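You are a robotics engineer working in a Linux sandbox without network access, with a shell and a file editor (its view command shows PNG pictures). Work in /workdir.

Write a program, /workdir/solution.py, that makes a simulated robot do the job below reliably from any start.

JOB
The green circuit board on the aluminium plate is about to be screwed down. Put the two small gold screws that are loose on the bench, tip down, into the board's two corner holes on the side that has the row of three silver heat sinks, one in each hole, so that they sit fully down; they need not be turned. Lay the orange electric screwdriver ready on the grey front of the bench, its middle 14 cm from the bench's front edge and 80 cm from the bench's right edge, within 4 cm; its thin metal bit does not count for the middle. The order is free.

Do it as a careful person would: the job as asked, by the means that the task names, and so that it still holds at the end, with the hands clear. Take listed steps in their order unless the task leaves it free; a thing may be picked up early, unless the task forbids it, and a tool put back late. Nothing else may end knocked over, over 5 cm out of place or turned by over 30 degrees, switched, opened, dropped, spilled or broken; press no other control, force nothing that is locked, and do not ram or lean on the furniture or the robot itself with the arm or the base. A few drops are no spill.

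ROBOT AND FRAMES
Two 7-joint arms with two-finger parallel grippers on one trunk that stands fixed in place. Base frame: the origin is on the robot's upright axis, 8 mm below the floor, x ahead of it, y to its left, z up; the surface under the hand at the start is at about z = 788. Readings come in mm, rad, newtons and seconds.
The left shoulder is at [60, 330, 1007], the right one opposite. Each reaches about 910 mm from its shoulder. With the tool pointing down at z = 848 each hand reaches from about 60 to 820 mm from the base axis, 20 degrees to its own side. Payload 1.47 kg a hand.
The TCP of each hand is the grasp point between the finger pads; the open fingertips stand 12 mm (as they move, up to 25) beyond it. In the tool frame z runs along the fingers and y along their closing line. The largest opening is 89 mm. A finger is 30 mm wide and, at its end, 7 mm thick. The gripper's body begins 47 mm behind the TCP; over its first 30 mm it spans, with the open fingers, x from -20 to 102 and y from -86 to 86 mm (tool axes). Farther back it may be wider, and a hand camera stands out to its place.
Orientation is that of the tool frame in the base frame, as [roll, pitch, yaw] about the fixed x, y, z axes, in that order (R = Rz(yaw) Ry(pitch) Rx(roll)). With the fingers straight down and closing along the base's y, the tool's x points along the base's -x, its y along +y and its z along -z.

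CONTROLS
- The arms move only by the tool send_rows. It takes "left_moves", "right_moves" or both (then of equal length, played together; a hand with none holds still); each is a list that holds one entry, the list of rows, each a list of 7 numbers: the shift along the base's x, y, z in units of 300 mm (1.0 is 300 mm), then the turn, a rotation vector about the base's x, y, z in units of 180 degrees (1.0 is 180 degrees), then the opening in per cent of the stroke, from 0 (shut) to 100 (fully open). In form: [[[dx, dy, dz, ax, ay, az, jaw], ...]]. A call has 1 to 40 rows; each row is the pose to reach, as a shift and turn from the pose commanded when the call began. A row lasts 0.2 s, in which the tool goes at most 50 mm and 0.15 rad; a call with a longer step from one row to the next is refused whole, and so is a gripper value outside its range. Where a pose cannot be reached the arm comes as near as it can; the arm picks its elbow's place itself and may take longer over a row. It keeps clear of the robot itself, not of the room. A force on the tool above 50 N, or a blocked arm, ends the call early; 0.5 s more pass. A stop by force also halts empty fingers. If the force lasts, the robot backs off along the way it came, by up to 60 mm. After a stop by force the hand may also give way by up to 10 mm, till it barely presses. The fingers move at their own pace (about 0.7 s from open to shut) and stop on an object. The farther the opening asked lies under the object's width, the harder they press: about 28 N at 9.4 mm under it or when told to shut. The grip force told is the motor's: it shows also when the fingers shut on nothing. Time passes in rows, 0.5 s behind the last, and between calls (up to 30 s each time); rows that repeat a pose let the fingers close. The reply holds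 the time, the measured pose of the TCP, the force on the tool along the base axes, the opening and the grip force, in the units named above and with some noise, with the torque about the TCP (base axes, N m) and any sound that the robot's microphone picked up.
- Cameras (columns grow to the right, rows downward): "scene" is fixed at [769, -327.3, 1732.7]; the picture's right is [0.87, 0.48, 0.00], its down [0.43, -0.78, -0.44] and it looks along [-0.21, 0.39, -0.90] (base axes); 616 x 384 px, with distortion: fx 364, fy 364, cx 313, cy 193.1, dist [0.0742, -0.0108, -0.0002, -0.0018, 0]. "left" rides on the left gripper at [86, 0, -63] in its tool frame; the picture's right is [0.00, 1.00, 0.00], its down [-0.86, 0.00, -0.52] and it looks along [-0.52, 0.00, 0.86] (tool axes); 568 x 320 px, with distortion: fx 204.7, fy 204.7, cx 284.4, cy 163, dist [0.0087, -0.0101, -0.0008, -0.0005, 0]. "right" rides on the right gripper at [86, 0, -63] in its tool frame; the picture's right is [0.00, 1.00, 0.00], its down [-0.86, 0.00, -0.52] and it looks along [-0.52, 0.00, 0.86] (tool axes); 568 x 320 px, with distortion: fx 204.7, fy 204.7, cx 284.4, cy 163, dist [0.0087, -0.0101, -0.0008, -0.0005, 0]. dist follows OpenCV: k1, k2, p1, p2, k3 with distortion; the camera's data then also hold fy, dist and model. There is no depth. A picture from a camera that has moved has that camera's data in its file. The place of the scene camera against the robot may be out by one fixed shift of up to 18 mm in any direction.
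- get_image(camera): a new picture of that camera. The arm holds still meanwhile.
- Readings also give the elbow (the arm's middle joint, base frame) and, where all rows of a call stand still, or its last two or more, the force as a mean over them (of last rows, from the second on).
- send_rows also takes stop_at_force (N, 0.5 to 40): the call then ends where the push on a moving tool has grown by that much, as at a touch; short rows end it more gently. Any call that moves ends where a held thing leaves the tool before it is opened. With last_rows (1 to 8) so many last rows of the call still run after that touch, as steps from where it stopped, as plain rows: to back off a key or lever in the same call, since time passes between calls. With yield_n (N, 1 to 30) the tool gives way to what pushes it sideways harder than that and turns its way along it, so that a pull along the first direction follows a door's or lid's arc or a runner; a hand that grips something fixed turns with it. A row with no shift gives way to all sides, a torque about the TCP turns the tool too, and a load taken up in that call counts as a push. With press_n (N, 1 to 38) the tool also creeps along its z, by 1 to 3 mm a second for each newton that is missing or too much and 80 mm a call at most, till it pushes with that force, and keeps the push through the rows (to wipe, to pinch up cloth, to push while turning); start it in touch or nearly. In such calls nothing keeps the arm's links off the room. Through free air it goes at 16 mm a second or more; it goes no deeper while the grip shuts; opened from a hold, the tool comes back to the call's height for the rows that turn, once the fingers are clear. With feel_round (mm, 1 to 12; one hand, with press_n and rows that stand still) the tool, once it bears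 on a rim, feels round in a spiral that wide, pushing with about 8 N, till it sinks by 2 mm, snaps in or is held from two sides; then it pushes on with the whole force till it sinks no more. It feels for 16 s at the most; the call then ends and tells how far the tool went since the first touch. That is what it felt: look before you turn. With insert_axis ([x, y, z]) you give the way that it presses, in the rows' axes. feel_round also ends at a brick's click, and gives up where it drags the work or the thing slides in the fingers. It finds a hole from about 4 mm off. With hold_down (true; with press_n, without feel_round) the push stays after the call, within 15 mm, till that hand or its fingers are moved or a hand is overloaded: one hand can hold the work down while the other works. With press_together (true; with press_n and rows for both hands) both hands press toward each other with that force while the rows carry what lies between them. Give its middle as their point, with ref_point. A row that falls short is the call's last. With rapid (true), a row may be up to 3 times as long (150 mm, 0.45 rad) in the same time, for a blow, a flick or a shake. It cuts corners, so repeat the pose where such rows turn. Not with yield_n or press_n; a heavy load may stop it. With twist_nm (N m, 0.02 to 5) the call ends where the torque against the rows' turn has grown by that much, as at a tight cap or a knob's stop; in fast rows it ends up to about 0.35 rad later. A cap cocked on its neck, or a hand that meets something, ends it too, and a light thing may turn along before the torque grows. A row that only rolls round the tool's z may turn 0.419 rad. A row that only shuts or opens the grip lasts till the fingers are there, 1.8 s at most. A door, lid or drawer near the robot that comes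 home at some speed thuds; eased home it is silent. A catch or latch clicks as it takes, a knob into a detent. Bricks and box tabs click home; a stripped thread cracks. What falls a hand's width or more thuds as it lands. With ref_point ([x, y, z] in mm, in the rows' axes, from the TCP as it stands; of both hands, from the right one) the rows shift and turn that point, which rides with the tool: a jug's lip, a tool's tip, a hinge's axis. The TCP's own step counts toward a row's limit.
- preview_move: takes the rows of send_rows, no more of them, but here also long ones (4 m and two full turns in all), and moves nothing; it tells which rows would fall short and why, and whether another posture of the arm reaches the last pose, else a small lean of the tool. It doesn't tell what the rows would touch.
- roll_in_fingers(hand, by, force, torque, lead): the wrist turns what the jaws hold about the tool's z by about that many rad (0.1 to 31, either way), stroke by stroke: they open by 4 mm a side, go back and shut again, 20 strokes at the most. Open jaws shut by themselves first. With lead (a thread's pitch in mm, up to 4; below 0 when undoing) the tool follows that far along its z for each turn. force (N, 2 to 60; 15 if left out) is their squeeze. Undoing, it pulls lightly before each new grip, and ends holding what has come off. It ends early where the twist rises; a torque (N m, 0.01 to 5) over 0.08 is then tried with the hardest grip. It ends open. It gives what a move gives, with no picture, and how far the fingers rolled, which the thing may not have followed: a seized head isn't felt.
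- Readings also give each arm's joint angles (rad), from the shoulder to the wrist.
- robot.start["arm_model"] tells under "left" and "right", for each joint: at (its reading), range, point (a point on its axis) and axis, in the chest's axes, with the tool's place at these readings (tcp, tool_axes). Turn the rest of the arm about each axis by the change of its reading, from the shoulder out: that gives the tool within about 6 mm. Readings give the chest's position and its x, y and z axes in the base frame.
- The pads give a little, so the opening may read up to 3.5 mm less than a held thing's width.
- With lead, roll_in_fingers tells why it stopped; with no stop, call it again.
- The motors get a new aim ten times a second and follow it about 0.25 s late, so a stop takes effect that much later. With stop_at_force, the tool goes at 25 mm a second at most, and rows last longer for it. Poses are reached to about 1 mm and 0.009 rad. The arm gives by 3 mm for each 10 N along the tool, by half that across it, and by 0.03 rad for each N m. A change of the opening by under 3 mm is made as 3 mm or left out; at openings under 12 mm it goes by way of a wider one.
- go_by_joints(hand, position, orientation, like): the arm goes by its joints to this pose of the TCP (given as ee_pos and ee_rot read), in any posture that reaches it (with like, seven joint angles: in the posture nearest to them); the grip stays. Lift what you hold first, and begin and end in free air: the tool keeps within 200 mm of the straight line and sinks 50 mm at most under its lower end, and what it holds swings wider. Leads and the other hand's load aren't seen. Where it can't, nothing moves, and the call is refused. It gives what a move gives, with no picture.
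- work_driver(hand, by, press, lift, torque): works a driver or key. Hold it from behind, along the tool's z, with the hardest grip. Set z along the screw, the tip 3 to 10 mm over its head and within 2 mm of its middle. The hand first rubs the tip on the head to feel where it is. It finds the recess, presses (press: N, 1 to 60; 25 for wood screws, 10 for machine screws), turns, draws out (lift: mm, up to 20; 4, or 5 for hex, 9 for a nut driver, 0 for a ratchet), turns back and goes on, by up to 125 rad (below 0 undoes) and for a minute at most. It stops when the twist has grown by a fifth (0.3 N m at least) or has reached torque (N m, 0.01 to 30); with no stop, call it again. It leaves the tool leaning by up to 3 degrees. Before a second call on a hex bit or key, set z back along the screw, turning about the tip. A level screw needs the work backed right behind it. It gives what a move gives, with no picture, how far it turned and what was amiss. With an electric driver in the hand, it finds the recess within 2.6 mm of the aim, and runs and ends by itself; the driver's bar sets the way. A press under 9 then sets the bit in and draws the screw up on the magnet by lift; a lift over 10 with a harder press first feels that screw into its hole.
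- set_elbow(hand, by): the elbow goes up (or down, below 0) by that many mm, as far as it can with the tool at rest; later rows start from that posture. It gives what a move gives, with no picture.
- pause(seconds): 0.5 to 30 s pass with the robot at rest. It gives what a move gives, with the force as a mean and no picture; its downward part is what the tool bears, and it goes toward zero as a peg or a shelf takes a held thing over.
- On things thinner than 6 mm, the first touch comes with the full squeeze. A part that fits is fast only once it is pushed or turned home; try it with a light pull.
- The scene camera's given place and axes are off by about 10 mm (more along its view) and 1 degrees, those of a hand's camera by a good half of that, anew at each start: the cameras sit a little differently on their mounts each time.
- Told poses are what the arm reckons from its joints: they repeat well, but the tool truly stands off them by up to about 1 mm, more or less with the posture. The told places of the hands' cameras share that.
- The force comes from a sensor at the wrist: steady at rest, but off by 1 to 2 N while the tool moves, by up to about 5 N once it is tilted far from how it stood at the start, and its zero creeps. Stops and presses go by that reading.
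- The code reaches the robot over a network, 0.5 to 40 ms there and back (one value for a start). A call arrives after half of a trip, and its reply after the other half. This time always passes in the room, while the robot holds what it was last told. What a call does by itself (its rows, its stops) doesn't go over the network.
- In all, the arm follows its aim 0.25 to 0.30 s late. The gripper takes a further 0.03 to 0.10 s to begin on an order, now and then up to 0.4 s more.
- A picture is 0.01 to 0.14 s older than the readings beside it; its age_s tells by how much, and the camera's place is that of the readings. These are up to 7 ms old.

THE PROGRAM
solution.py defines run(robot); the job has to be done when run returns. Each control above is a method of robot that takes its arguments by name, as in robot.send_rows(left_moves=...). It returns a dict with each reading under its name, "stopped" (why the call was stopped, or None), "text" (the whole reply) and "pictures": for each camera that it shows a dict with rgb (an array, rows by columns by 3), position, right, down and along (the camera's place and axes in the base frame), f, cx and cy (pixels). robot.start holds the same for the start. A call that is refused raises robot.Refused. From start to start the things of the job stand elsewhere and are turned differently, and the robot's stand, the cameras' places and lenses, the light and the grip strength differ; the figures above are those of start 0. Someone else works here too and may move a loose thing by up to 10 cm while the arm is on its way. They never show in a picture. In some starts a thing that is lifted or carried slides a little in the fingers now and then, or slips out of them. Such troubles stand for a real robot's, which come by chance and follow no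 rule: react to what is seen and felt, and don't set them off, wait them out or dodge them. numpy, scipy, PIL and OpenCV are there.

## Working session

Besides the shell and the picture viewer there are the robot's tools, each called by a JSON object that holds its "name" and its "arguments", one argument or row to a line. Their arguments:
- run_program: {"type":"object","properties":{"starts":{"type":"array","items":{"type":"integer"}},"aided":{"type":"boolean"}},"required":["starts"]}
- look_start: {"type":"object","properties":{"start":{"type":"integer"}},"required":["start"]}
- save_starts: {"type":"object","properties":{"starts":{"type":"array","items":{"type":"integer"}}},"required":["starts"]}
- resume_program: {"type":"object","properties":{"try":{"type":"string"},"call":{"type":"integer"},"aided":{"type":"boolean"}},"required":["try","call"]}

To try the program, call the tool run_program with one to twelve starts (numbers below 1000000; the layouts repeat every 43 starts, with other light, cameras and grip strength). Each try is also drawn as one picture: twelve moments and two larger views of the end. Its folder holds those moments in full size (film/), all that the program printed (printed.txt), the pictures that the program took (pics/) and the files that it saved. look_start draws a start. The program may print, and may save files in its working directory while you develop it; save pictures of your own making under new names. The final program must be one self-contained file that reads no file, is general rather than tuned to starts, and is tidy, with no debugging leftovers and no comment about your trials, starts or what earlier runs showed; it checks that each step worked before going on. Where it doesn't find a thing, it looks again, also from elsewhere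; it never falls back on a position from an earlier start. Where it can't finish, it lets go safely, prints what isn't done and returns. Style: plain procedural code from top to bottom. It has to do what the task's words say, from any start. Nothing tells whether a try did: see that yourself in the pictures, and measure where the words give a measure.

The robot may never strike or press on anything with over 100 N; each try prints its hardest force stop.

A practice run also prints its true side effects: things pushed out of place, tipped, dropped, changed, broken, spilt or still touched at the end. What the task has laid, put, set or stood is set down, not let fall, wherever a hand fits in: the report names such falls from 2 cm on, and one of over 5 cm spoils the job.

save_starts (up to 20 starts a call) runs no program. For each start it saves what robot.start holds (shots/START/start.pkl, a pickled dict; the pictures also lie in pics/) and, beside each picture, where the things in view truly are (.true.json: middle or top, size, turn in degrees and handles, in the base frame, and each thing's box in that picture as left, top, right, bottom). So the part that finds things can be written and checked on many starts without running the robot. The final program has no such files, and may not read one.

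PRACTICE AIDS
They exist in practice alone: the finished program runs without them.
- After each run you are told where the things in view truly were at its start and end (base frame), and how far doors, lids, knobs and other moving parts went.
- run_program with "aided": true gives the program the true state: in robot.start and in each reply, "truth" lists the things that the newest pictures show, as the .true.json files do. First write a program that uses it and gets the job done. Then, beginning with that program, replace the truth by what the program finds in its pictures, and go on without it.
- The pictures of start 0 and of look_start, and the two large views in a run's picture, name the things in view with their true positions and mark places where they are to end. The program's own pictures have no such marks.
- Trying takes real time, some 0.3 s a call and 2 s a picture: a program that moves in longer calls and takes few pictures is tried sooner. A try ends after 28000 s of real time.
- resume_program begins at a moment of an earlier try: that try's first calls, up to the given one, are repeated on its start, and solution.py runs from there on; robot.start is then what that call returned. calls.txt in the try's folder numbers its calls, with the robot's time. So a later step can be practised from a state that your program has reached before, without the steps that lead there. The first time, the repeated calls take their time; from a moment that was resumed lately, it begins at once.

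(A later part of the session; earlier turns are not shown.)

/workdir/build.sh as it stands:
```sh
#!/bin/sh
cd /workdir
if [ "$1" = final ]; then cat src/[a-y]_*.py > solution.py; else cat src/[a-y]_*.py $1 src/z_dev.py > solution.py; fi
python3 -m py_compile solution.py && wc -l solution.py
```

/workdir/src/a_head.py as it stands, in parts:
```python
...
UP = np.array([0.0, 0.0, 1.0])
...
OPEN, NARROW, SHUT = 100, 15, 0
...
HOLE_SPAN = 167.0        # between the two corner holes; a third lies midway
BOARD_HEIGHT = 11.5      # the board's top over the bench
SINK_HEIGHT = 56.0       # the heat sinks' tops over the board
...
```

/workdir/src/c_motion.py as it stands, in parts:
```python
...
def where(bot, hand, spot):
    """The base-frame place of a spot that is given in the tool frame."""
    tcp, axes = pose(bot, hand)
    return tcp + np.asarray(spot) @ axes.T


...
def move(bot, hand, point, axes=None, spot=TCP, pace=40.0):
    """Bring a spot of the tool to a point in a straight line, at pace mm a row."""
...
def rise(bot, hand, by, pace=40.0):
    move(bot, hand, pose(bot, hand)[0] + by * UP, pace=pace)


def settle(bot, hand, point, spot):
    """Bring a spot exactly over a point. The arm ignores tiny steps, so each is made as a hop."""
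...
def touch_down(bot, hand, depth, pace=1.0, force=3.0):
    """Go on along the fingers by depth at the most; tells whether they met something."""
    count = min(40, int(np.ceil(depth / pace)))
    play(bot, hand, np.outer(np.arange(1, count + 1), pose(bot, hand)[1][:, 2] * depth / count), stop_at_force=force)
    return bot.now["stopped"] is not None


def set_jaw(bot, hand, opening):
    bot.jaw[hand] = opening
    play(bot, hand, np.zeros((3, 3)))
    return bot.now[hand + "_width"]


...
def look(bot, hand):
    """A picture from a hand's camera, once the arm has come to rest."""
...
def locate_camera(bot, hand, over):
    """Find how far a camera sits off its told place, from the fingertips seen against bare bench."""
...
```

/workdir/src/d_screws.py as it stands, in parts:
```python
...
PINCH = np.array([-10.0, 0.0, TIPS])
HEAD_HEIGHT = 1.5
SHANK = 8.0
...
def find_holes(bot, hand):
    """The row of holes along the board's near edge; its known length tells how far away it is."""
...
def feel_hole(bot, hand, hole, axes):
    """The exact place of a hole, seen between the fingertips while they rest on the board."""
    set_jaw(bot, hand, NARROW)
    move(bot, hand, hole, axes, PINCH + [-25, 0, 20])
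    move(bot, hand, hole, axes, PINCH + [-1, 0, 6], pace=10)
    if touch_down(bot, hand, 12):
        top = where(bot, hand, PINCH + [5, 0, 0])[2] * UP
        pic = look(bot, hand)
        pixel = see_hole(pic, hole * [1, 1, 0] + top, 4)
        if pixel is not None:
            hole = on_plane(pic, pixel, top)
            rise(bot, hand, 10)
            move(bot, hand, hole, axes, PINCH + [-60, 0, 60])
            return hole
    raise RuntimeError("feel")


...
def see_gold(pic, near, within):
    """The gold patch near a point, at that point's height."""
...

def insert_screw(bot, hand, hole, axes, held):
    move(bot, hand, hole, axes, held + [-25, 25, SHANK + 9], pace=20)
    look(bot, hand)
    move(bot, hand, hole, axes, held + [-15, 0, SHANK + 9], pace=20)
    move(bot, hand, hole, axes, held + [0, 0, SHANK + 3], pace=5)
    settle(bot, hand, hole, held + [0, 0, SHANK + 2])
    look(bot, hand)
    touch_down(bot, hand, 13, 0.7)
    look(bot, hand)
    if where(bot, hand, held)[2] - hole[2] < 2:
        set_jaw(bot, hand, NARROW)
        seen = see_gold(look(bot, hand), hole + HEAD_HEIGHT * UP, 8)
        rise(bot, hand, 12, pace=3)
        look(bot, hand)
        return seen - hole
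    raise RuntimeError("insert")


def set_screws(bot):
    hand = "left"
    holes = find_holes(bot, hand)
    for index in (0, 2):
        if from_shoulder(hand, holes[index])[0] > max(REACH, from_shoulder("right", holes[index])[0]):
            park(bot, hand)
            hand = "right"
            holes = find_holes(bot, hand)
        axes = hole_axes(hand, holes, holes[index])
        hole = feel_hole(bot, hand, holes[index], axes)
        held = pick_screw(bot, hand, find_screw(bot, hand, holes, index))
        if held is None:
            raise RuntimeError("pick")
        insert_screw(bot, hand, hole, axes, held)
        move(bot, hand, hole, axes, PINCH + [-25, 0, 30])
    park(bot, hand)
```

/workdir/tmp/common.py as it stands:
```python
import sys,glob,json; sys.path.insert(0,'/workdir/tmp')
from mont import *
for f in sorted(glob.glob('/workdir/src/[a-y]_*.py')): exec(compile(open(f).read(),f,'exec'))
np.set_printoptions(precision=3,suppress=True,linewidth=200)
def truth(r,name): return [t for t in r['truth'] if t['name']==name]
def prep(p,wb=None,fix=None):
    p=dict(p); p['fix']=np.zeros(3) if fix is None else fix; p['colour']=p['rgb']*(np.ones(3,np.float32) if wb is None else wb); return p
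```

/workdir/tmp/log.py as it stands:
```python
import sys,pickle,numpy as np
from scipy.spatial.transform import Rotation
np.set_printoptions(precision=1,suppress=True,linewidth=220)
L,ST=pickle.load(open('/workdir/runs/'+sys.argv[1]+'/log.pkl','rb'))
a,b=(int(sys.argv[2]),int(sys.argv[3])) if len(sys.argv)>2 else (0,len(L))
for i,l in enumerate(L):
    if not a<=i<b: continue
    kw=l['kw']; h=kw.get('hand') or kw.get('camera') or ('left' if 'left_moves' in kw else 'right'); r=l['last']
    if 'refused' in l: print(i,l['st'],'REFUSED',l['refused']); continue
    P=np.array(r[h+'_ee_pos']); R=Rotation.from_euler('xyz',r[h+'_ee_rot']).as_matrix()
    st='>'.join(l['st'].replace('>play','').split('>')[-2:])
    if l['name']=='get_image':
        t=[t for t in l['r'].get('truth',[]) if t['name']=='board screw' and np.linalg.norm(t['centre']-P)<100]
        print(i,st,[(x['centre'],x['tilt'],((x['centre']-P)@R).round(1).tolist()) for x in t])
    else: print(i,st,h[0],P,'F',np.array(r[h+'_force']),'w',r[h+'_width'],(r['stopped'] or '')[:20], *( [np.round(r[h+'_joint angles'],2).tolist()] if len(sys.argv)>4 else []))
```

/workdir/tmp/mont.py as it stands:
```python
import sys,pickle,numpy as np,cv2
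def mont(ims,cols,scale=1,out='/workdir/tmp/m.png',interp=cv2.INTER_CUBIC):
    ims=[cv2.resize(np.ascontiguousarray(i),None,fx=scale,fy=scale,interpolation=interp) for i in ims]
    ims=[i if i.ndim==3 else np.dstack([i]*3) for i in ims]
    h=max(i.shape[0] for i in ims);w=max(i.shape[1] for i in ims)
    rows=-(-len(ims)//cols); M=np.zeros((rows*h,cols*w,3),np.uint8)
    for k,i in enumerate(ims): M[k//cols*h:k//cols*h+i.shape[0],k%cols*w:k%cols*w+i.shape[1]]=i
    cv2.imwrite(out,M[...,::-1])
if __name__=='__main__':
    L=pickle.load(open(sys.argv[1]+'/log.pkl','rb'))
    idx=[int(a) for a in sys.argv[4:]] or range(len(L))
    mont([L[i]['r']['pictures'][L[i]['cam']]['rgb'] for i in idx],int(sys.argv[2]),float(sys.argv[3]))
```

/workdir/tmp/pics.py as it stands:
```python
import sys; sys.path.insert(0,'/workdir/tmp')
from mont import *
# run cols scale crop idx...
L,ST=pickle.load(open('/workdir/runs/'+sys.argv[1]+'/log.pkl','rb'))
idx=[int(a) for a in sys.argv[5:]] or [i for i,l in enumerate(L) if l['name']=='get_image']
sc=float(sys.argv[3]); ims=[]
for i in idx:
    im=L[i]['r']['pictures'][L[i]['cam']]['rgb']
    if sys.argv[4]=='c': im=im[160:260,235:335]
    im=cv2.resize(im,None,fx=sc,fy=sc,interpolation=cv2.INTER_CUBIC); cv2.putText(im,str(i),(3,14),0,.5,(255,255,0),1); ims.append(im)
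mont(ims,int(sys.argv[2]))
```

```bash
cd /workdir && cat > tmp/kin.py <<'E'
import pickle,numpy as np
from scipy.spatial.transform import Rotation
from scipy.optimize import least_squares
np.set_printoptions(precision=2,suppress=True,linewidth=200)
S=pickle.load(open('/workdir/shots/0/start.pkl','rb')); AM=S['arm_model']; C=np.array(S['chest position'])
def fk(hand,q,n=7,p=None):
    m=AM[hand]; p=np.array(m['tcp'] if p is None else p,float); R=np.array(m['tool_axes'],float).T
    Ts=Rotation.from_rotvec(np.array(m['axis'])*(np.array(q)-m['at'])[:,None]).as_matrix()
    for k in range(n)[::-1]:
        p=m['point'][k]+Ts[k]@(p-m['point'][k]); R=Ts[k]@R
    return p+C,R
def elbow(hand,q): return fk(hand,q,3,AM[hand]['point'][3])[0]
def ta(yaw,lean=0): return Rotation.from_euler('yz',[np.pi-lean,yaw]).as_matrix()
def ik(hand,P,R,q0,q3=None):
    def res(q):
        p,r=fk(hand,q); return np.r_[(p-P)/300,Rotation.from_matrix(r@R.T).as_rotvec(),(q-q0)*1e-3 if q3 is None else q[2]-q3]
    s=least_squares(res,q0); return s.x,np.abs(s.fun[:6]).max()*300
if __name__=='__main__':
  for d,a,yaw,z in ((700,-.6,0,823),(700,-.3,0,823),(700,0,0,823),(700,0,-.1,823),(540,0,-.05,823),(600,-.6,0,823),(745,-.5,0,810),(330,0,.5,810),(480,-.8,-.3,810),(480,0,.5,810),(480,-.6,.3,1000)):
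    lean=max(0,d-705)/272/np.cos(a-yaw); R=ta(yaw,lean); P=np.array([60+d*np.cos(a),330+d*np.sin(a),z-24.7])-R@[-10,0,24.7]
    print(d,a,yaw)
    for q3 in (-.4,-.8,-1.3):
        q,e=ik('left',P,R,np.array([2.6,-.9,q3,1.3,-.5,1.2,-2.4]),q3); print('   ',q,round(e,1),elbow('left',q).round())
E
python3 tmp/kin.py
```

```text
700 -0.6 0
    [ 3.54 -1.93 -0.4   1.   -2.7   2.13 -2.35] 0.0 [321. 199. 948.]
    [ 3.37 -1.81 -0.8   0.96 -2.27  2.   -2.21] 0.0 [337. 227. 972.]
    [ 3.25 -1.59 -1.3   0.93 -1.75  1.77 -2.12] 0.0 [ 346.  248. 1014.]
700 -0.3 0
    [ 3.23 -1.94 -0.4   1.01 -2.7   2.13 -2.65] 0.0 [348. 284. 946.]
    [ 3.06 -1.82 -0.8   0.98 -2.27  2.01 -2.51] 0.0 [355. 317. 970.]
    [ 2.94 -1.6  -1.3   0.95 -1.75  1.78 -2.42] 0.0 [ 358.  340. 1014.]
700 0 0
    [-0.07 -4.66 -0.4   6.05  0.4   1.73 -3.12] 0.0 [348. 370. 944.]
    [ 0.39  1.1  -0.8   0.99  0.73  1.29 -3.43] 0.0 [ 331.  260. 1108.]
    [ 2.63 -1.6  -1.3   0.95 -1.75  1.78 -2.72] 0.0 [ 341.  429. 1014.]
700 0 -0.1
    [-0.07 -4.66 -0.4   6.05  0.4   1.73 -3.22] 0.0 [348. 370. 944.]
    [ 2.75 -1.82 -0.8   0.98 -2.27  2.01 -2.91] 0.0 [345. 406. 970.]
    [ 2.63 -1.6  -1.3   0.95 -1.75  1.78 -2.82] 0.0 [ 341.  430. 1014.]
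540 0 -0.05
    [-0.28 -4.2  -0.4   5.11  0.42  2.16 -3.03] 0.0 [277. 414. 822.]
    [ 0.73  0.53 -0.8   1.96  0.5   0.86 -3.53] 0.0 [ 219.  239. 1241.]
    [ 1.06  0.94 -1.3   1.9   1.01  1.16 -3.83] 0.0 [ 224.  141. 1168.]
600 -0.6 0
    [ 0.94  0.6  -0.4   1.68  0.28  0.91 -2.71] 0.0 [ 198.  175. 1221.]
    [ 1.25  0.74 -0.8   1.66  0.61  1.01 -2.9 ] 0.0 [ 168.  129. 1199.]
    [ 2.87 -1.69 -1.3   1.59 -1.69  1.84 -1.86] 0.0 [355. 361. 987.]
745 -0.5 0
    [ 3.48 -1.96 -0.4   0.96 -2.84  1.94 -2.48] 0.0 [326. 214. 939.]
    [ 3.32 -1.85 -0.8   0.94 -2.43  1.84 -2.34] 0.0 [341. 242. 962.]
    [ 3.2  -1.64 -1.3   0.9  -1.93  1.64 -2.22] 0.0 [ 350.  262. 1002.]
330 0 0.5
    [-0.43 -3.75 -0.4   4.32  0.38  2.5  -2.42] 0.0 [169. 402. 740.]
    [ 0.76 -0.26 -0.8   2.76 -0.34  0.59 -2.38] 0.0 [  57.  385. 1300.]
    [ 1.22 -0.56 -1.3   2.71 -0.81  0.78 -2.03] 0.0 [  58.  482. 1263.]
480 -0.8 -0.3
    [ 0.48 -4.04 -0.4   4.86  0.4   2.24 -2.45] 0.0 [247. 256. 788.]
    [ 1.6   0.36 -0.8   2.21  0.39  0.71 -2.91] 0.0 [  94.  193. 1269.]
    [ 2.01  0.77 -1.3   2.16  0.93  0.98 -3.27] 0.0 [  14.  115. 1208.]
480 0 0.5
    [-0.32 -4.04 -0.4   4.86  0.4   2.24 -2.45] 0.0 [243. 413. 788.]
    [ 0.8   0.36 -0.8   2.21  0.39  0.71 -2.91] 0.0 [ 182.  259. 1269.]
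    [ 1.21  0.77 -1.3   2.16  0.93  0.98 -3.27] 0.0 [ 182.  148. 1208.]
480 -0.6 0.3
    [ 1.02 -0.01 -0.4   1.95 -0.    1.2  -2.22] 0.0 [ 102.  301. 1300.]
    [ 1.42 -0.01 -0.8   1.95 -0.01  1.2  -2.22] 0.0 [ 102.  302. 1300.]
    [ 2.45 -0.96 -1.3   1.88 -0.91  1.6  -1.56] 0.0 [ 270.  439. 1188.]
```

```bash
cd /workdir && sed -i 's/^ELBOW_OUT = .*/ELBOW_OUT = [-1.2, 0.8, 1.6, 2.0, -0.8, 1.2, -2.2]  # leaves shoulder and wrist room to turn/' src/a_head.py && ./build.sh
```

```text
605 solution.py
```

{"name": "run_program", "arguments": {
  "starts": [0,1,11],
  "aided": true
}}

```text
start 0: the program ran to its end; ended at 116 s after 91 calls; force stops 0; side effects: none; picture: runs/008_start0/film.png
truly, at the start (base frame, mm): near left screw hole top [707.0, 196.0, 797.0], turned -94.0 degrees; near right screw hole top [704.0, 29.0, 797.0], turned -94.0 degrees; electric screwdriver middle [589.0, -227.0, 810.0], turned -95.0 degrees; grey bench front top [480.0, 275.0, 788.0], turned -94.0 degrees; direction switch middle [586.0, -223.0, 834.0], slid to 0.0 (shut 0.0, open 9.0); torque ring middle [596.0, -126.0, 810.0], turned to -0.0 degrees (shut -60.0, open 60.0); screwdriver bit middle [600.0, -85.0, 810.0], turned to -0.0 degrees (shut 0.0, open 360.0); screwdriver trigger middle [616.0, -183.0, 810.0], turned to -0.0 degrees (shut 0.0, open 6.0); air screwdriver bit middle [768.0, -116.0, 796.0], turned to 0.0 degrees (shut 0.0, open 360.0); aluminium chassis plate middle [797.0, 86.0, 835.0], turned -91.0 degrees
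truly, at the end (base frame, mm): board screw middle [695.0, 200.0, 788.0], turned -180.0 degrees; near left screw hole top [707.0, 196.0, 797.0], turned -94.0 degrees; near right screw hole top [704.0, 29.0, 797.0], turned -94.0 degrees; electric screwdriver middle [589.0, -227.0, 810.0], turned -95.0 degrees; grey bench front top [480.0, 275.0, 788.0], turned -94.0 degrees; power board middle [778.0, 111.0, 827.0], turned -91.0 degrees; aluminium chassis plate middle [797.0, 86.0, 835.0], turned -91.0 degrees; thermistor wire middle [848.0, 1.0, 843.0]; choke lead middle [926.0, 23.0, 881.0]; screwdriver bit middle [600.0, -85.0, 810.0], turned to -0.0 degrees (shut 0.0, open 360.0); choke lead middle [918.0, -6.0, 836.0]; dark green screw box middle [837.0, 463.0, 814.0], turned -96.0 degrees; dark blue parts bin middle [757.0, 494.0, 808.0], turned -96.0 degrees; bright blue parts bin middle [683.0, 505.0, 811.0], turned -96.0 degrees; sensor lead middle [846.0, -77.0, 803.0]; choke lead middle [923.0, -24.0, 828.0]
truly, parts that move: direction switch slides from 0 (shut) to 9 (open) mm: 0 at the start, 0 to 0 on the way, 0 at the end; torque ring turns from -60 (shut) to 60 (open) degrees: -0 at the start, -0 to -0 on the way, -0 at the end; screwdriver bit turns from 0 (shut) to 360 (open) degrees: -0 at the start, -0 to -0 on the way, -0 at the end; screwdriver trigger turns from 0 (shut) to 6 (open) degrees: -0 at the start, -0 to -0 on the way, -0 at the end; air screwdriver bit turns from 0 (shut) to 360 (open) degrees: 0 at the start, 0 to 0 on the way, 0 at the end
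EXC TypeError("unsupported operand type(s) for -: 'NoneType' and 'float'")

start 1: the program ran to its end; ended at 118 s after 106 calls; force stops 0; side effects: none; picture: runs/008_start1/film.png
truly, at the start (base frame, mm): board screw middle [462.0, 110.0, 787.0], turned -97.0 degrees; near left screw hole top [643.0, -4.0, 798.0], turned -97.0 degrees; board screw middle [443.0, -59.0, 787.0], turned -97.0 degrees; near right screw hole top [632.0, -171.0, 798.0], turned -97.0 degrees; electric screwdriver middle [503.0, -321.0, 810.0], turned -87.0 degrees; grey bench front top [419.0, 84.0, 788.0], turned -97.0 degrees; direction switch middle [500.0, -317.0, 834.0], slid to 0.0 (shut 0.0, open 9.0); screwdriver trigger middle [523.0, -273.0, 810.0], turned to -0.0 degrees (shut 0.0, open 6.0); torque ring middle [494.0, -220.0, 810.0], turned to -0.0 degrees (shut -60.0, open 60.0); screwdriver bit middle [492.0, -179.0, 810.0], turned to -0.0 degrees (shut 0.0, open 360.0); air screwdriver bit middle [689.0, -318.0, 797.0], turned to 0.0 degrees (shut 0.0, open 360.0); aluminium chassis plate middle [727.0, -118.0, 836.0], turned -94.0 degrees; thermistor wire middle [774.0, -206.0, 844.0]; coiled air hose middle [824.0, -438.0, 1048.0]; sensor lead middle [768.0, -287.0, 804.0]; sensor lead middle [769.0, -283.0, 804.0]
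truly, at the end (base frame, mm): board screw middle [642.0, -4.0, 797.0], turned -99.0 degrees; near left screw hole top [643.0, -4.0, 798.0], turned -97.0 degrees; near right screw hole top [632.0, -171.0, 798.0], turned -97.0 degrees; electric screwdriver middle [503.0, -321.0, 810.0], turned -87.0 degrees; grey bench front top [419.0, 84.0, 788.0], turned -97.0 degrees; power board middle [710.0, -92.0, 828.0], turned -94.0 degrees; screwdriver bit middle [492.0, -179.0, 810.0], turned to -0.0 degrees (shut 0.0, open 360.0); aluminium chassis plate middle [727.0, -118.0, 836.0], turned -94.0 degrees; torque ring middle [494.0, -220.0, 810.0], turned to -0.0 degrees (shut -60.0, open 60.0); screwdriver trigger middle [523.0, -273.0, 810.0], turned to -0.0 degrees (shut 0.0, open 6.0); thermistor wire middle [774.0, -206.0, 844.0]; air screwdriver bit middle [689.0, -318.0, 797.0], turned to 0.0 degrees (shut 0.0, open 360.0); sensor lead middle [769.0, -283.0, 804.0]; sensor lead middle [768.0, -287.0, 804.0]; choke lead middle [853.0, -187.0, 881.0]; choke lead middle [844.0, -215.0, 837.0]
truly, parts that move: direction switch slides from 0 (shut) to 9 (open) mm: 0 at the start, 0 to 0 on the way, 0 at the end; screwdriver trigger turns from 0 (shut) to 6 (open) degrees: -0 at the start, -0 to -0 on the way, -0 at the end; torque ring turns from -60 (shut) to 60 (open) degrees: -0 at the start, -0 to -0 on the way, -0 at the end; screwdriver bit turns from 0 (shut) to 360 (open) degrees: -0 at the start, -0 to -0 on the way, -0 at the end; air screwdriver bit turns from 0 (shut) to 360 (open) degrees: 0 at the start, 0 to 0 on the way, 0 at the end
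EXC RuntimeError("the board's holes are nowhere to be seen")

start 11: the program ran to its end; ended at 114 s after 99 calls; force stops 0; side effects: none; picture: runs/008_start11/film.png
truly, at the start (base frame, mm): near left screw hole top [724.0, 84.0, 788.0], turned -91.0 degrees; near right screw hole top [729.0, -83.0, 788.0], turned -91.0 degrees; electric screwdriver middle [699.0, -343.0, 800.0], turned -57.0 degrees; grey bench front top [493.0, 151.0, 778.0], turned -91.0 degrees; screwdriver bit middle [618.0, -226.0, 800.0], turned to -0.0 degrees (shut 0.0, open 360.0); torque ring middle [641.0, -260.0, 800.0], turned to -0.0 degrees (shut -60.0, open 60.0); direction switch middle [694.0, -341.0, 824.0], slid to 0.0 (shut 0.0, open 9.0); screwdriver trigger middle [692.0, -291.0, 800.0], turned to -0.0 degrees (shut 0.0, open 6.0); power board middle [799.0, 3.0, 818.0], turned -88.0 degrees; air screwdriver bit middle [800.0, -224.0, 787.0], turned to 0.0 degrees (shut 0.0, open 360.0); bright blue parts bin middle [683.0, 392.0, 801.0], turned -93.0 degrees
truly, at the end (base frame, mm): board screw middle [722.0, 84.0, 789.0], turned -102.0 degrees; near left screw hole top [724.0, 84.0, 788.0], turned -91.0 degrees; near right screw hole top [729.0, -83.0, 788.0], turned -91.0 degrees; electric screwdriver middle [699.0, -343.0, 800.0], turned -57.0 degrees; grey bench front top [493.0, 151.0, 778.0], turned -91.0 degrees; power board middle [799.0, 3.0, 818.0], turned -88.0 degrees; aluminium chassis plate middle [818.0, -21.0, 826.0], turned -88.0 degrees; thermistor wire middle [873.0, -104.0, 834.0]; screwdriver bit middle [618.0, -226.0, 800.0], turned to -0.0 degrees (shut 0.0, open 360.0); air screwdriver bit middle [800.0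, -224.0, 787.0], turned to 0.0 degrees (shut 0.0, open 360.0); torque ring middle [641.0, -260.0, 800.0], turned to -0.0 degrees (shut -60.0, open 60.0); sensor lead middle [876.0, -181.0, 794.0]; sensor lead middle [876.0, -185.0, 794.0]; screwdriver trigger middle [692.0, -291.0, 800.0], turned to -0.0 degrees (shut 0.0, open 6.0); choke lead middle [950.0, -78.0, 871.0]; choke lead middle [944.0, -107.0, 827.0]
truly, parts that move: screwdriver bit turns from 0 (shut) to 360 (open) degrees: -0 at the start, -0 to -0 on the way, -0 at the end; torque ring turns from -60 (shut) to 60 (open) degrees: -0 at the start, -0 to -0 on the way, -0 at the end; direction switch slides from 0 (shut) to 9 (open) mm: 0 at the start, 0 to 0 on the way, 0 at the end; screwdriver trigger turns from 0 (shut) to 6 (open) degrees: -0 at the start, -0 to -0 on the way, -0 at the end; air screwdriver bit turns from 0 (shut) to 360 (open) degrees: 0 at the start, 0 to 0 on the way, 0 at the end
EXC RuntimeError("the board's holes are nowhere to be seen")
```

```bash
cd /workdir && sed -i "s/    if not a<=i<b: continue/    if not a<=i<b or l['name']=='pause': continue/" tmp/log.py; for s in 0 1 11; do grep '^\[' runs/008_start$s/notes.txt; done; python3 tmp/log.py 008_start0 20 91 | grep -v settle
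```

```text
[5] find_board ['left'] -> ([706.6, 106.6, 796.5])
[18] find_holes ['left'] -> ([[706.19, 195.26, 798.52], [706.19, 112.51, 798.52], [706.19,28.26, 798.52]])
[26] feel_hole ['left'] -> ([705.08, 197.47, 800.71])
[29] find_screw ['left'] -> ([521.07, 298.42, 788.52])
[72] pick_screw ['left'] -> ([-9.88,0., 24.7 ])
[91] Traceback (most recent call last):
[5] find_board ['left'] -> ([642.3, -94.9, 796.5])
[18] find_holes ['left'] -> ([[ 643.18, -4.1 ,799.28], [ 637.7 ,-87.42,799.28], [ 632.21, -170.74,799.28]])
[26] feel_hole ['left'] -> ([640.79,-3.91, 800.53])
[29] find_screw ['left'] -> ([462.82, 110.07, 789.28])
[46] pick_screw ['left'] -> ([-9.55,0., 24.7 ])
[62] insert_screw ['left'] -> ([-0.09,0.04,1.5 ])
[69] find_board ['right'] -> ([641., -99.94, 799.28])
[106] Traceback (most recent call last):
[5] find_board ['left'] -> ([722.3 , 3.15, 796.5 ])
[18] find_holes ['left'] -> ([[724.98,84.52, 790.7 ], [726.98, 0.55, 790.7 ], [728.98, -82.43, 790.7 ]])
[26] feel_hole ['left'] -> ([721.56,83.92, 792.])
[29] find_screw ['left'] -> ([534.22, 181.24, 780.7 ])
[50] pick_screw ['left'] -> ([-9.11,0., 24.7 ])
[73] insert_screw ['left'] -> ([ 1.26, -0.12,1.5 ])
[80] find_board ['right'] -> ([726.6 ,-1.54, 790.7 ])
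[99] Traceback (most recent call last):
20 feel_hole>move l [695.4 195.3 829.2] F [-0.2 -0.1 -0.2] w 13.7 
21 feel_hole>touch_down l [695.5 195.  825.4] F [0.  0.1 0.6] w 13.7 stopped in row 8 (le
23 feel_hole>look []
24 rise>move l [695.9 195.3 835.3] F [-0.1  0.   0. ] w 13.7 
25 feel_hole>move l [634.5 197.3 885.5] F [-0.3 -0.1 -0.1] w 13.7 
26 find_screw>swing l [556.1 162.9 968.1] F [-0.1 -0.2 -0.1] w 13.7 
28 find_screw>look []
29 pick_screw>set_jaw l [556.3 162.6 968.3] F [-0.1 -0.1  0. ] w 13.7 
30 pick_screw>move l [589.2 329.1 838.9] F [ 0.  -0.2 -0.2] w 13.7 
32 pick_screw>look [([522.0, 302.0, 786.0], 0, [72.7, 2.9, 52.7])]
33 pick_screw>move l [512.6 298.1 828.3] F [ 0.  -0.2 -0.2] w 13.7 
35 pick_screw>look [([522.0, 302.0, 786.0], 0, [-9.8, -0.0, 42.4])]
36 pick_screw>move l [512.9 297.9 815.1] F [-0.1  0.  -0.1] w 13.7 
45 pick_screw>touch_down l [513.4 298.6 812.8] F [-0.1  0.   0.3] w 13.7 stopped in row 8 (le
47 pick_screw>look [([522.0, 302.0, 786.0], 0, [-9.3, -0.4, 26.8])]
48 pick_screw>move l [511.9 298.5 816.7] F [-0.1  0.5 -0.3] w 13.7 
53 pick_screw>touch_down l [511.7 298.1 812.9] F [0.  0.  0.7] w 13.7 stopped in row 8 (le
55 pick_screw>look [([522.0, 302.0, 786.0], 0, [-11.0, -1.0, 27.0])]
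56 pick_screw>move l [511.5 298.  817.1] F [ 0.   0.  -0.1] w 13.7 
64 pick_screw>touch_down l [511.8 297.8 813. ] F [ 0.1 -0.1  0. ] w 13.7 stopped in row 10 (l
66 pick_screw>look [([522.0, 302.0, 786.0], 0, [-11.0, -0.4, 27.0])]
67 pick_screw>set_jaw l [511.8 297.9 813. ] F [ 0.1 -0.2 -0.1] w 7.0 
68 rise>move l [511.5 297.6 825.4] F [ 0.  -0.2  0.1] w 7.0 
69 rise>move l [511.5 297.9 840.4] F [ 0.4 -0.6 -0.1] w 7.0 
71 pick_screw>look [([522.0, 301.0, 813.0], 2, [-11.1, -1.1, 27.0])]
72 insert_screw>move l [670.6 173.  842. ] F [-0.1 -0.3 -0.2] w 7.0 
74 insert_screw>look [([681.0, 172.0, 815.0], 2, [-10.9, -0.8, 27.1])]
75 insert_screw>move l [680.  197.3 842.4] F [0.1 0.3 0.2] w 7.0 
76 insert_screw>move l [695.9 198.3 836.3] F [0.2 0.2 0.1] w 7.0 
81 insert_screw>look [([706.0, 197.0, 809.0], 2, [-10.8, -0.3, 26.5])]
82 insert_screw>touch_down l [695.4 197.4 825. ] F [-0.2  0.1  0.5] w 7.0 stopped in row 19 (l
84 insert_screw>look [([706.0, 196.0, 798.0], 2, [-10.4, -1.3, 27.1])]
85 insert_screw>set_jaw l [695.6 197.4 825.1] F [0.  0.2 0.2] w 13.3 
87 insert_screw>look [([695.0, 200.0, 788.0], 0, [0.7, 2.8, 37.1])]
88 rise>move l [695.3 197.3 837.4] F [ 0.  -0.1  0.2] w 13.3 
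90 insert_screw>look [([695.0, 200.0, 788.0], 0, [0.5, 2.6, 49.1])]
```

```bash
cd /workdir && python3 tmp/log.py 008_start1 47 63 | grep -v settle; python3 tmp/log.py 008_start11 52 74 | grep -v settle; cat > tmp/b.py <<'E'
exec(open('tmp/common.py').read())
ims=[]
for s in (0,1,11):
    L,ST=pickle.load(open(f'runs/008_start{s}/log.pkl','rb'))
    ii=[i for i,l in enumerate(L) if l['name']=='get_image' and ('feel_hole' in l['st'] or 'insert' in l['st'])]
    ims+=[L[i]['r']['pictures']['left']['rgb'][180:250,255:320] for i in ii[:1]+ii[2:]]
mont(ims,5,5)
E
python3 tmp/b.py
```

```text
48 insert_screw>look [([615.0, -28.0, 816.0], 1, [-10.4, -0.6, 26.5])]
49 insert_screw>move l [615.9  -2.9 842.9] F [-0.2  0.3  0.1] w 7.0 
50 insert_screw>move l [631.4  -3.1 835.2] F [-0.1 -0.1 -0.2] w 7.0 
52 insert_screw>look [([642.0, -4.0, 809.0], 1, [-10.4, -0.6, 26.4])]
53 insert_screw>touch_down l [632.   -2.7 825.2] F [0.3 0.1 0.5] w 7.0 stopped in row 19 (l
55 insert_screw>look [([642.0, -4.0, 799.0], 1, [-10.0, -0.7, 26.2])]
56 insert_screw>set_jaw l [632.1  -2.7 825.3] F [0.4 0.2 0.1] w 13.3 
58 insert_screw>look [([642.0, -4.0, 797.0], 0, [-9.9, -0.7, 28.3])]
59 rise>move l [631.8  -2.4 837.4] F [ 0.4 -0.1  0. ] w 13.3 
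61 insert_screw>look [([642.0, -4.0, 797.0], 0, [-10.1, -1.0, 40.2])]
62 set_screws>move l [606.2  -1.6 854.9] F [0.4 0.  0.2] w 13.3 
52 insert_screw>look [([698.0, 59.0, 806.0], 1, [-9.5, 0.8, 27.9])]
53 insert_screw>move l [696.   83.5 832.7] F [ 0.3  0.  -0.4] w 7.2 
54 insert_screw>move l [711.9  83.6 827.7] F [0.3 0.  0. ] w 7.2 
63 insert_screw>look [([722.0, 84.0, 799.0], 1, [-9.6, 0.2, 27.9])]
64 insert_screw>touch_down l [712.4  83.3 816.6] F [0.2 0.  0.4] w 7.2 stopped in row 19 (l
66 insert_screw>look [([722.0, 84.0, 789.0], 1, [-9.2, 0.5, 27.7])]
67 insert_screw>set_jaw l [712.5  83.3 816.8] F [0.6 0.3 0.4] w 13.2 
69 insert_screw>look [([722.0, 84.0, 789.0], 8, [-9.1, 0.5, 27.8])]
70 rise>move l [712.6  83.9 828.4] F [-0.3  0.1 -0.2] w 13.2 
72 insert_screw>look [([722.0, 84.0, 789.0], 7, [-9.1, -0.1, 39.4])]
73 set_screws>move l [685.7  82.7 845.9] F [ 0.  -0.2  0.2] w 13.2 
```

View /workdir/tmp/m.png

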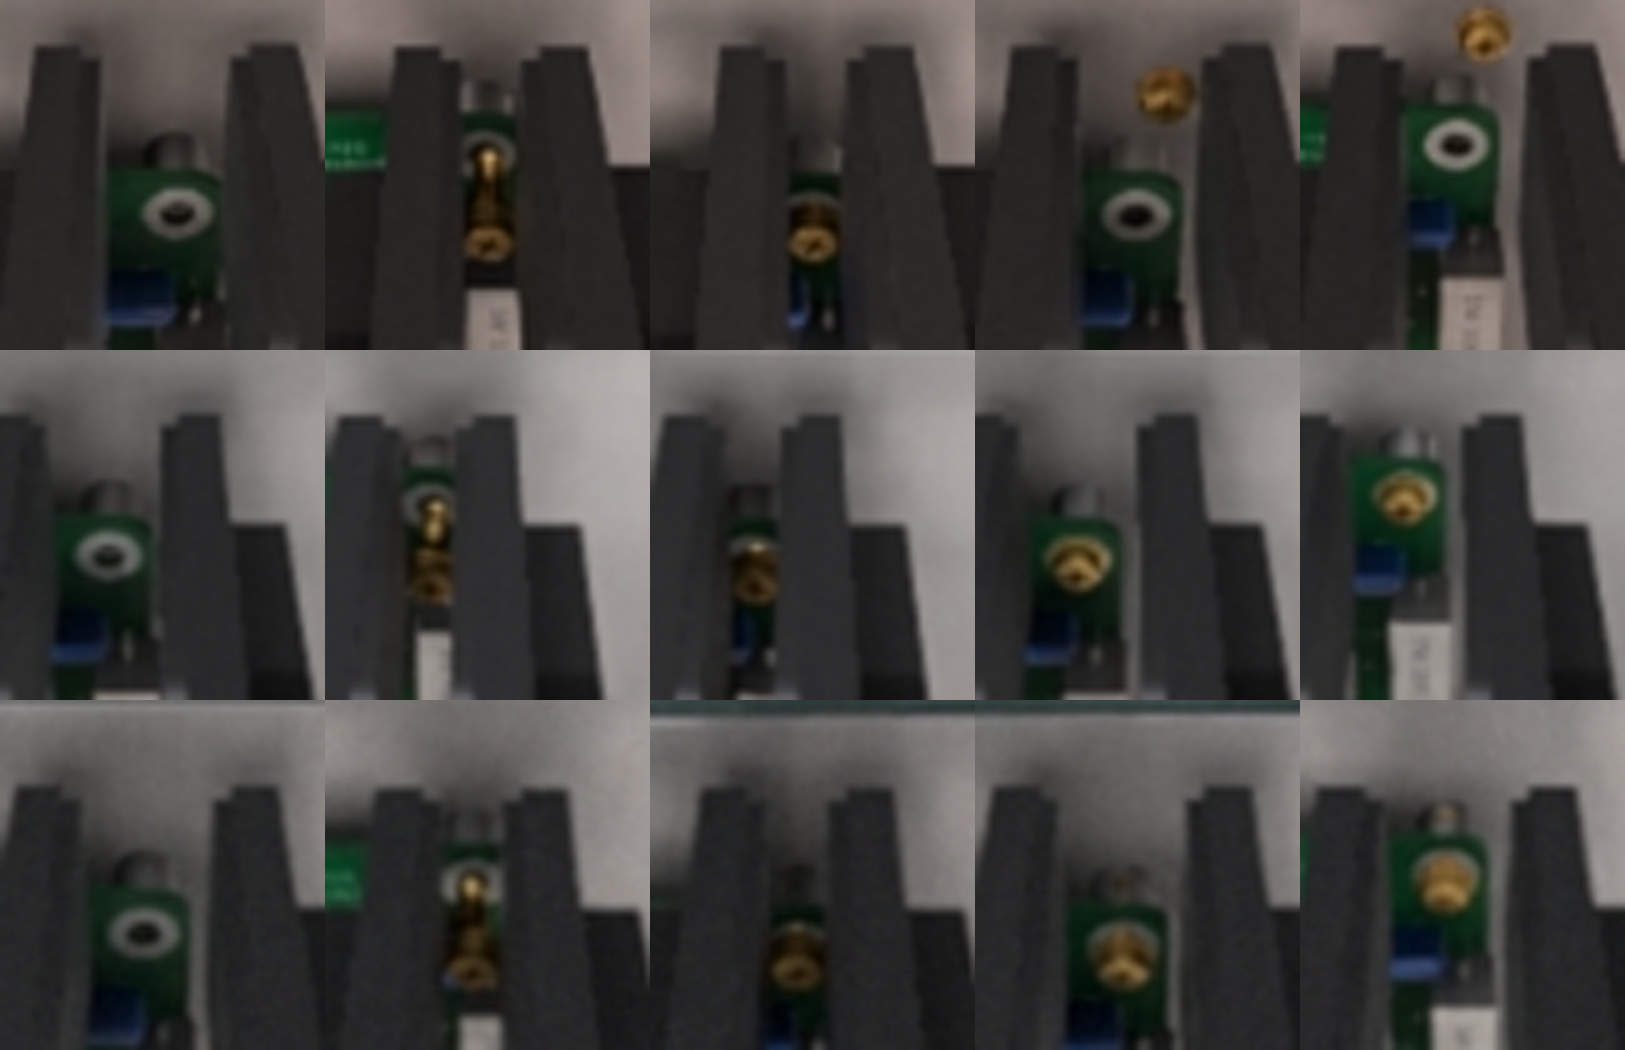

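```bash
cd /workdir && python3 tmp/log.py 008_start11 80 99 j| grep -v set_jaw; python3 tmp/pics.py 008_start11 2 1 f 83 86 89 92
```

```text
80 locate_camera>swing r [556.8  -1.1 879.4] F [-0.4  0.4 -0.1] w 88.8  [-0.31, 1.16, 1.47, 1.53, -1.15, 1.5, -1.66]
83 locate_camera>look []
86 locate_camera>look []
87 find_holes>move r [696.7  -1.3 911.3] F [0.1 0.2 0.4] w 12.9  [-0.17, 1.16, 1.36, 1.24, -1.42, 1.34, -2.08]
89 find_holes>look []
90 find_holes>move r [696.7   0.  850.4] F [-0.1  0.1  0.1] w 12.9  [-0.18, 1.24, 1.32, 1.29, -1.5, 1.27, -2.03]
92 find_holes>look []
93 find_holes>move r [666.7  30.  850.3] F [ 0.2  0.2 -0.4] w 12.9  [-0.14, 1.22, 1.31, 1.34, -1.49, 1.27, -1.94]
95 find_holes>look [([722.0, 84.0, 789.0], 7, [-31.0, 54.2, 76.4])]
96 find_holes>move r [681.3 -30.5 850.6] F [-0.7  0.  -0.4] w 12.9  [-0.31, 1.2, 1.34, 1.46, -1.5, 1.24, -1.99]
98 find_holes>look []
```

View /workdir/tmp/m.png

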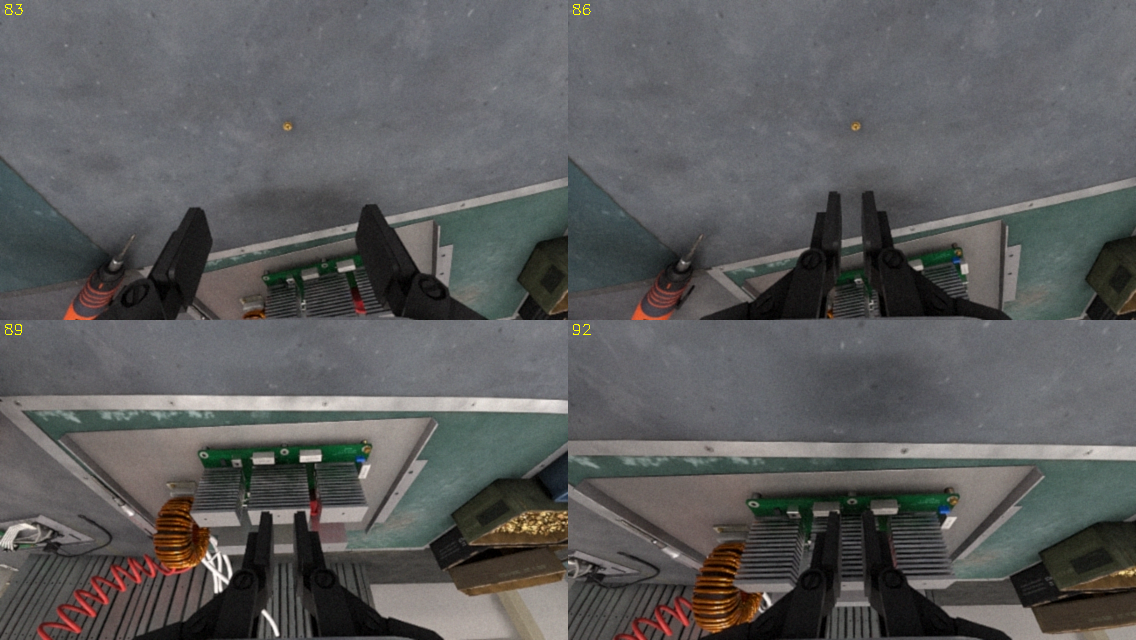

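```bash
cd /workdir && python3 - <<'E'
s=open('src/d_screws.py').read()
s=s.replace("HEAD_HEIGHT = 1.5","HEAD_HEIGHT = 1.0\nRIM = 2.2").replace("top = where(bot, hand, PINCH + [5, 0, 0])[2] * UP","top = (where(bot, hand, PINCH + [5, 0, 0])[2] - RIM) * UP")
s=s.replace("PINCH + [-1, 0, 6], pace=10","PINCH + [-1, 0, 7], pace=10")
a=s.index("def insert_screw"); b=s.index("def set_screws")
s=s[:a]+'''def insert_screw(bot, hand, hole, axes, held, inward):
    move(bot, hand, hole, axes, held + [-25, 80 * inward, SHANK + 11], pace=20)
    look(bot, hand)
    move(bot, hand, hole, axes, held + [-20, 0, SHANK + 11], pace=20)
    move(bot, hand, hole, axes, held + [0, 0, SHANK + 4], pace=5)
    settle(bot, hand, hole, held + [0, 0, SHANK + 2])
    look(bot, hand)
    for _ in range(5):
        touch_down(bot, hand, 13, 0.7)
        if np.abs(where(bot, hand, held + [0, 0, 1]) - hole)[:2].max() < 0.35:
            break
        settle(bot, hand, hole, held + [0, 0, RIM + 2])
    look(bot, hand)
    if where(bot, hand, held)[2] - hole[2] < RIM + 2:
        set_jaw(bot, hand, NARROW)
        seen = see_gold(look(bot, hand), hole + HEAD_HEIGHT * UP, 8)
        rise(bot, hand, 12, pace=3)
        look(bot, hand)
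        move(bot, hand, hole, axes, held + [-25, 0, SHANK + 11], pace=20)
        move(bot, hand, hole, axes, held + [-25, 80 * inward, SHANK + 11], pace=20)
        look(bot, hand)
        return None if seen is None else seen - hole
    raise RuntimeError("insert")


'''+s[b:]
s=s.replace('''            holes = find_holes(bot, hand)
        axes''','''            locate_camera(bot, hand, holes[1] - [170, 0, BOARD_HEIGHT])
        axes''').replace('''axes, held)
        move(bot, hand, hole, axes, PINCH + [-25, 0, 30])''','''axes, held, index - 1)
        move(bot, hand, hole, axes, PINCH + [-60, 0, 60])''')
open('src/d_screws.py','w').write(s)
E
sed -i 's/BOARD_HEIGHT = 11.5/BOARD_HEIGHT = 10.5/' src/a_head.py; ./build.sh
```

```text
613 solution.py
```

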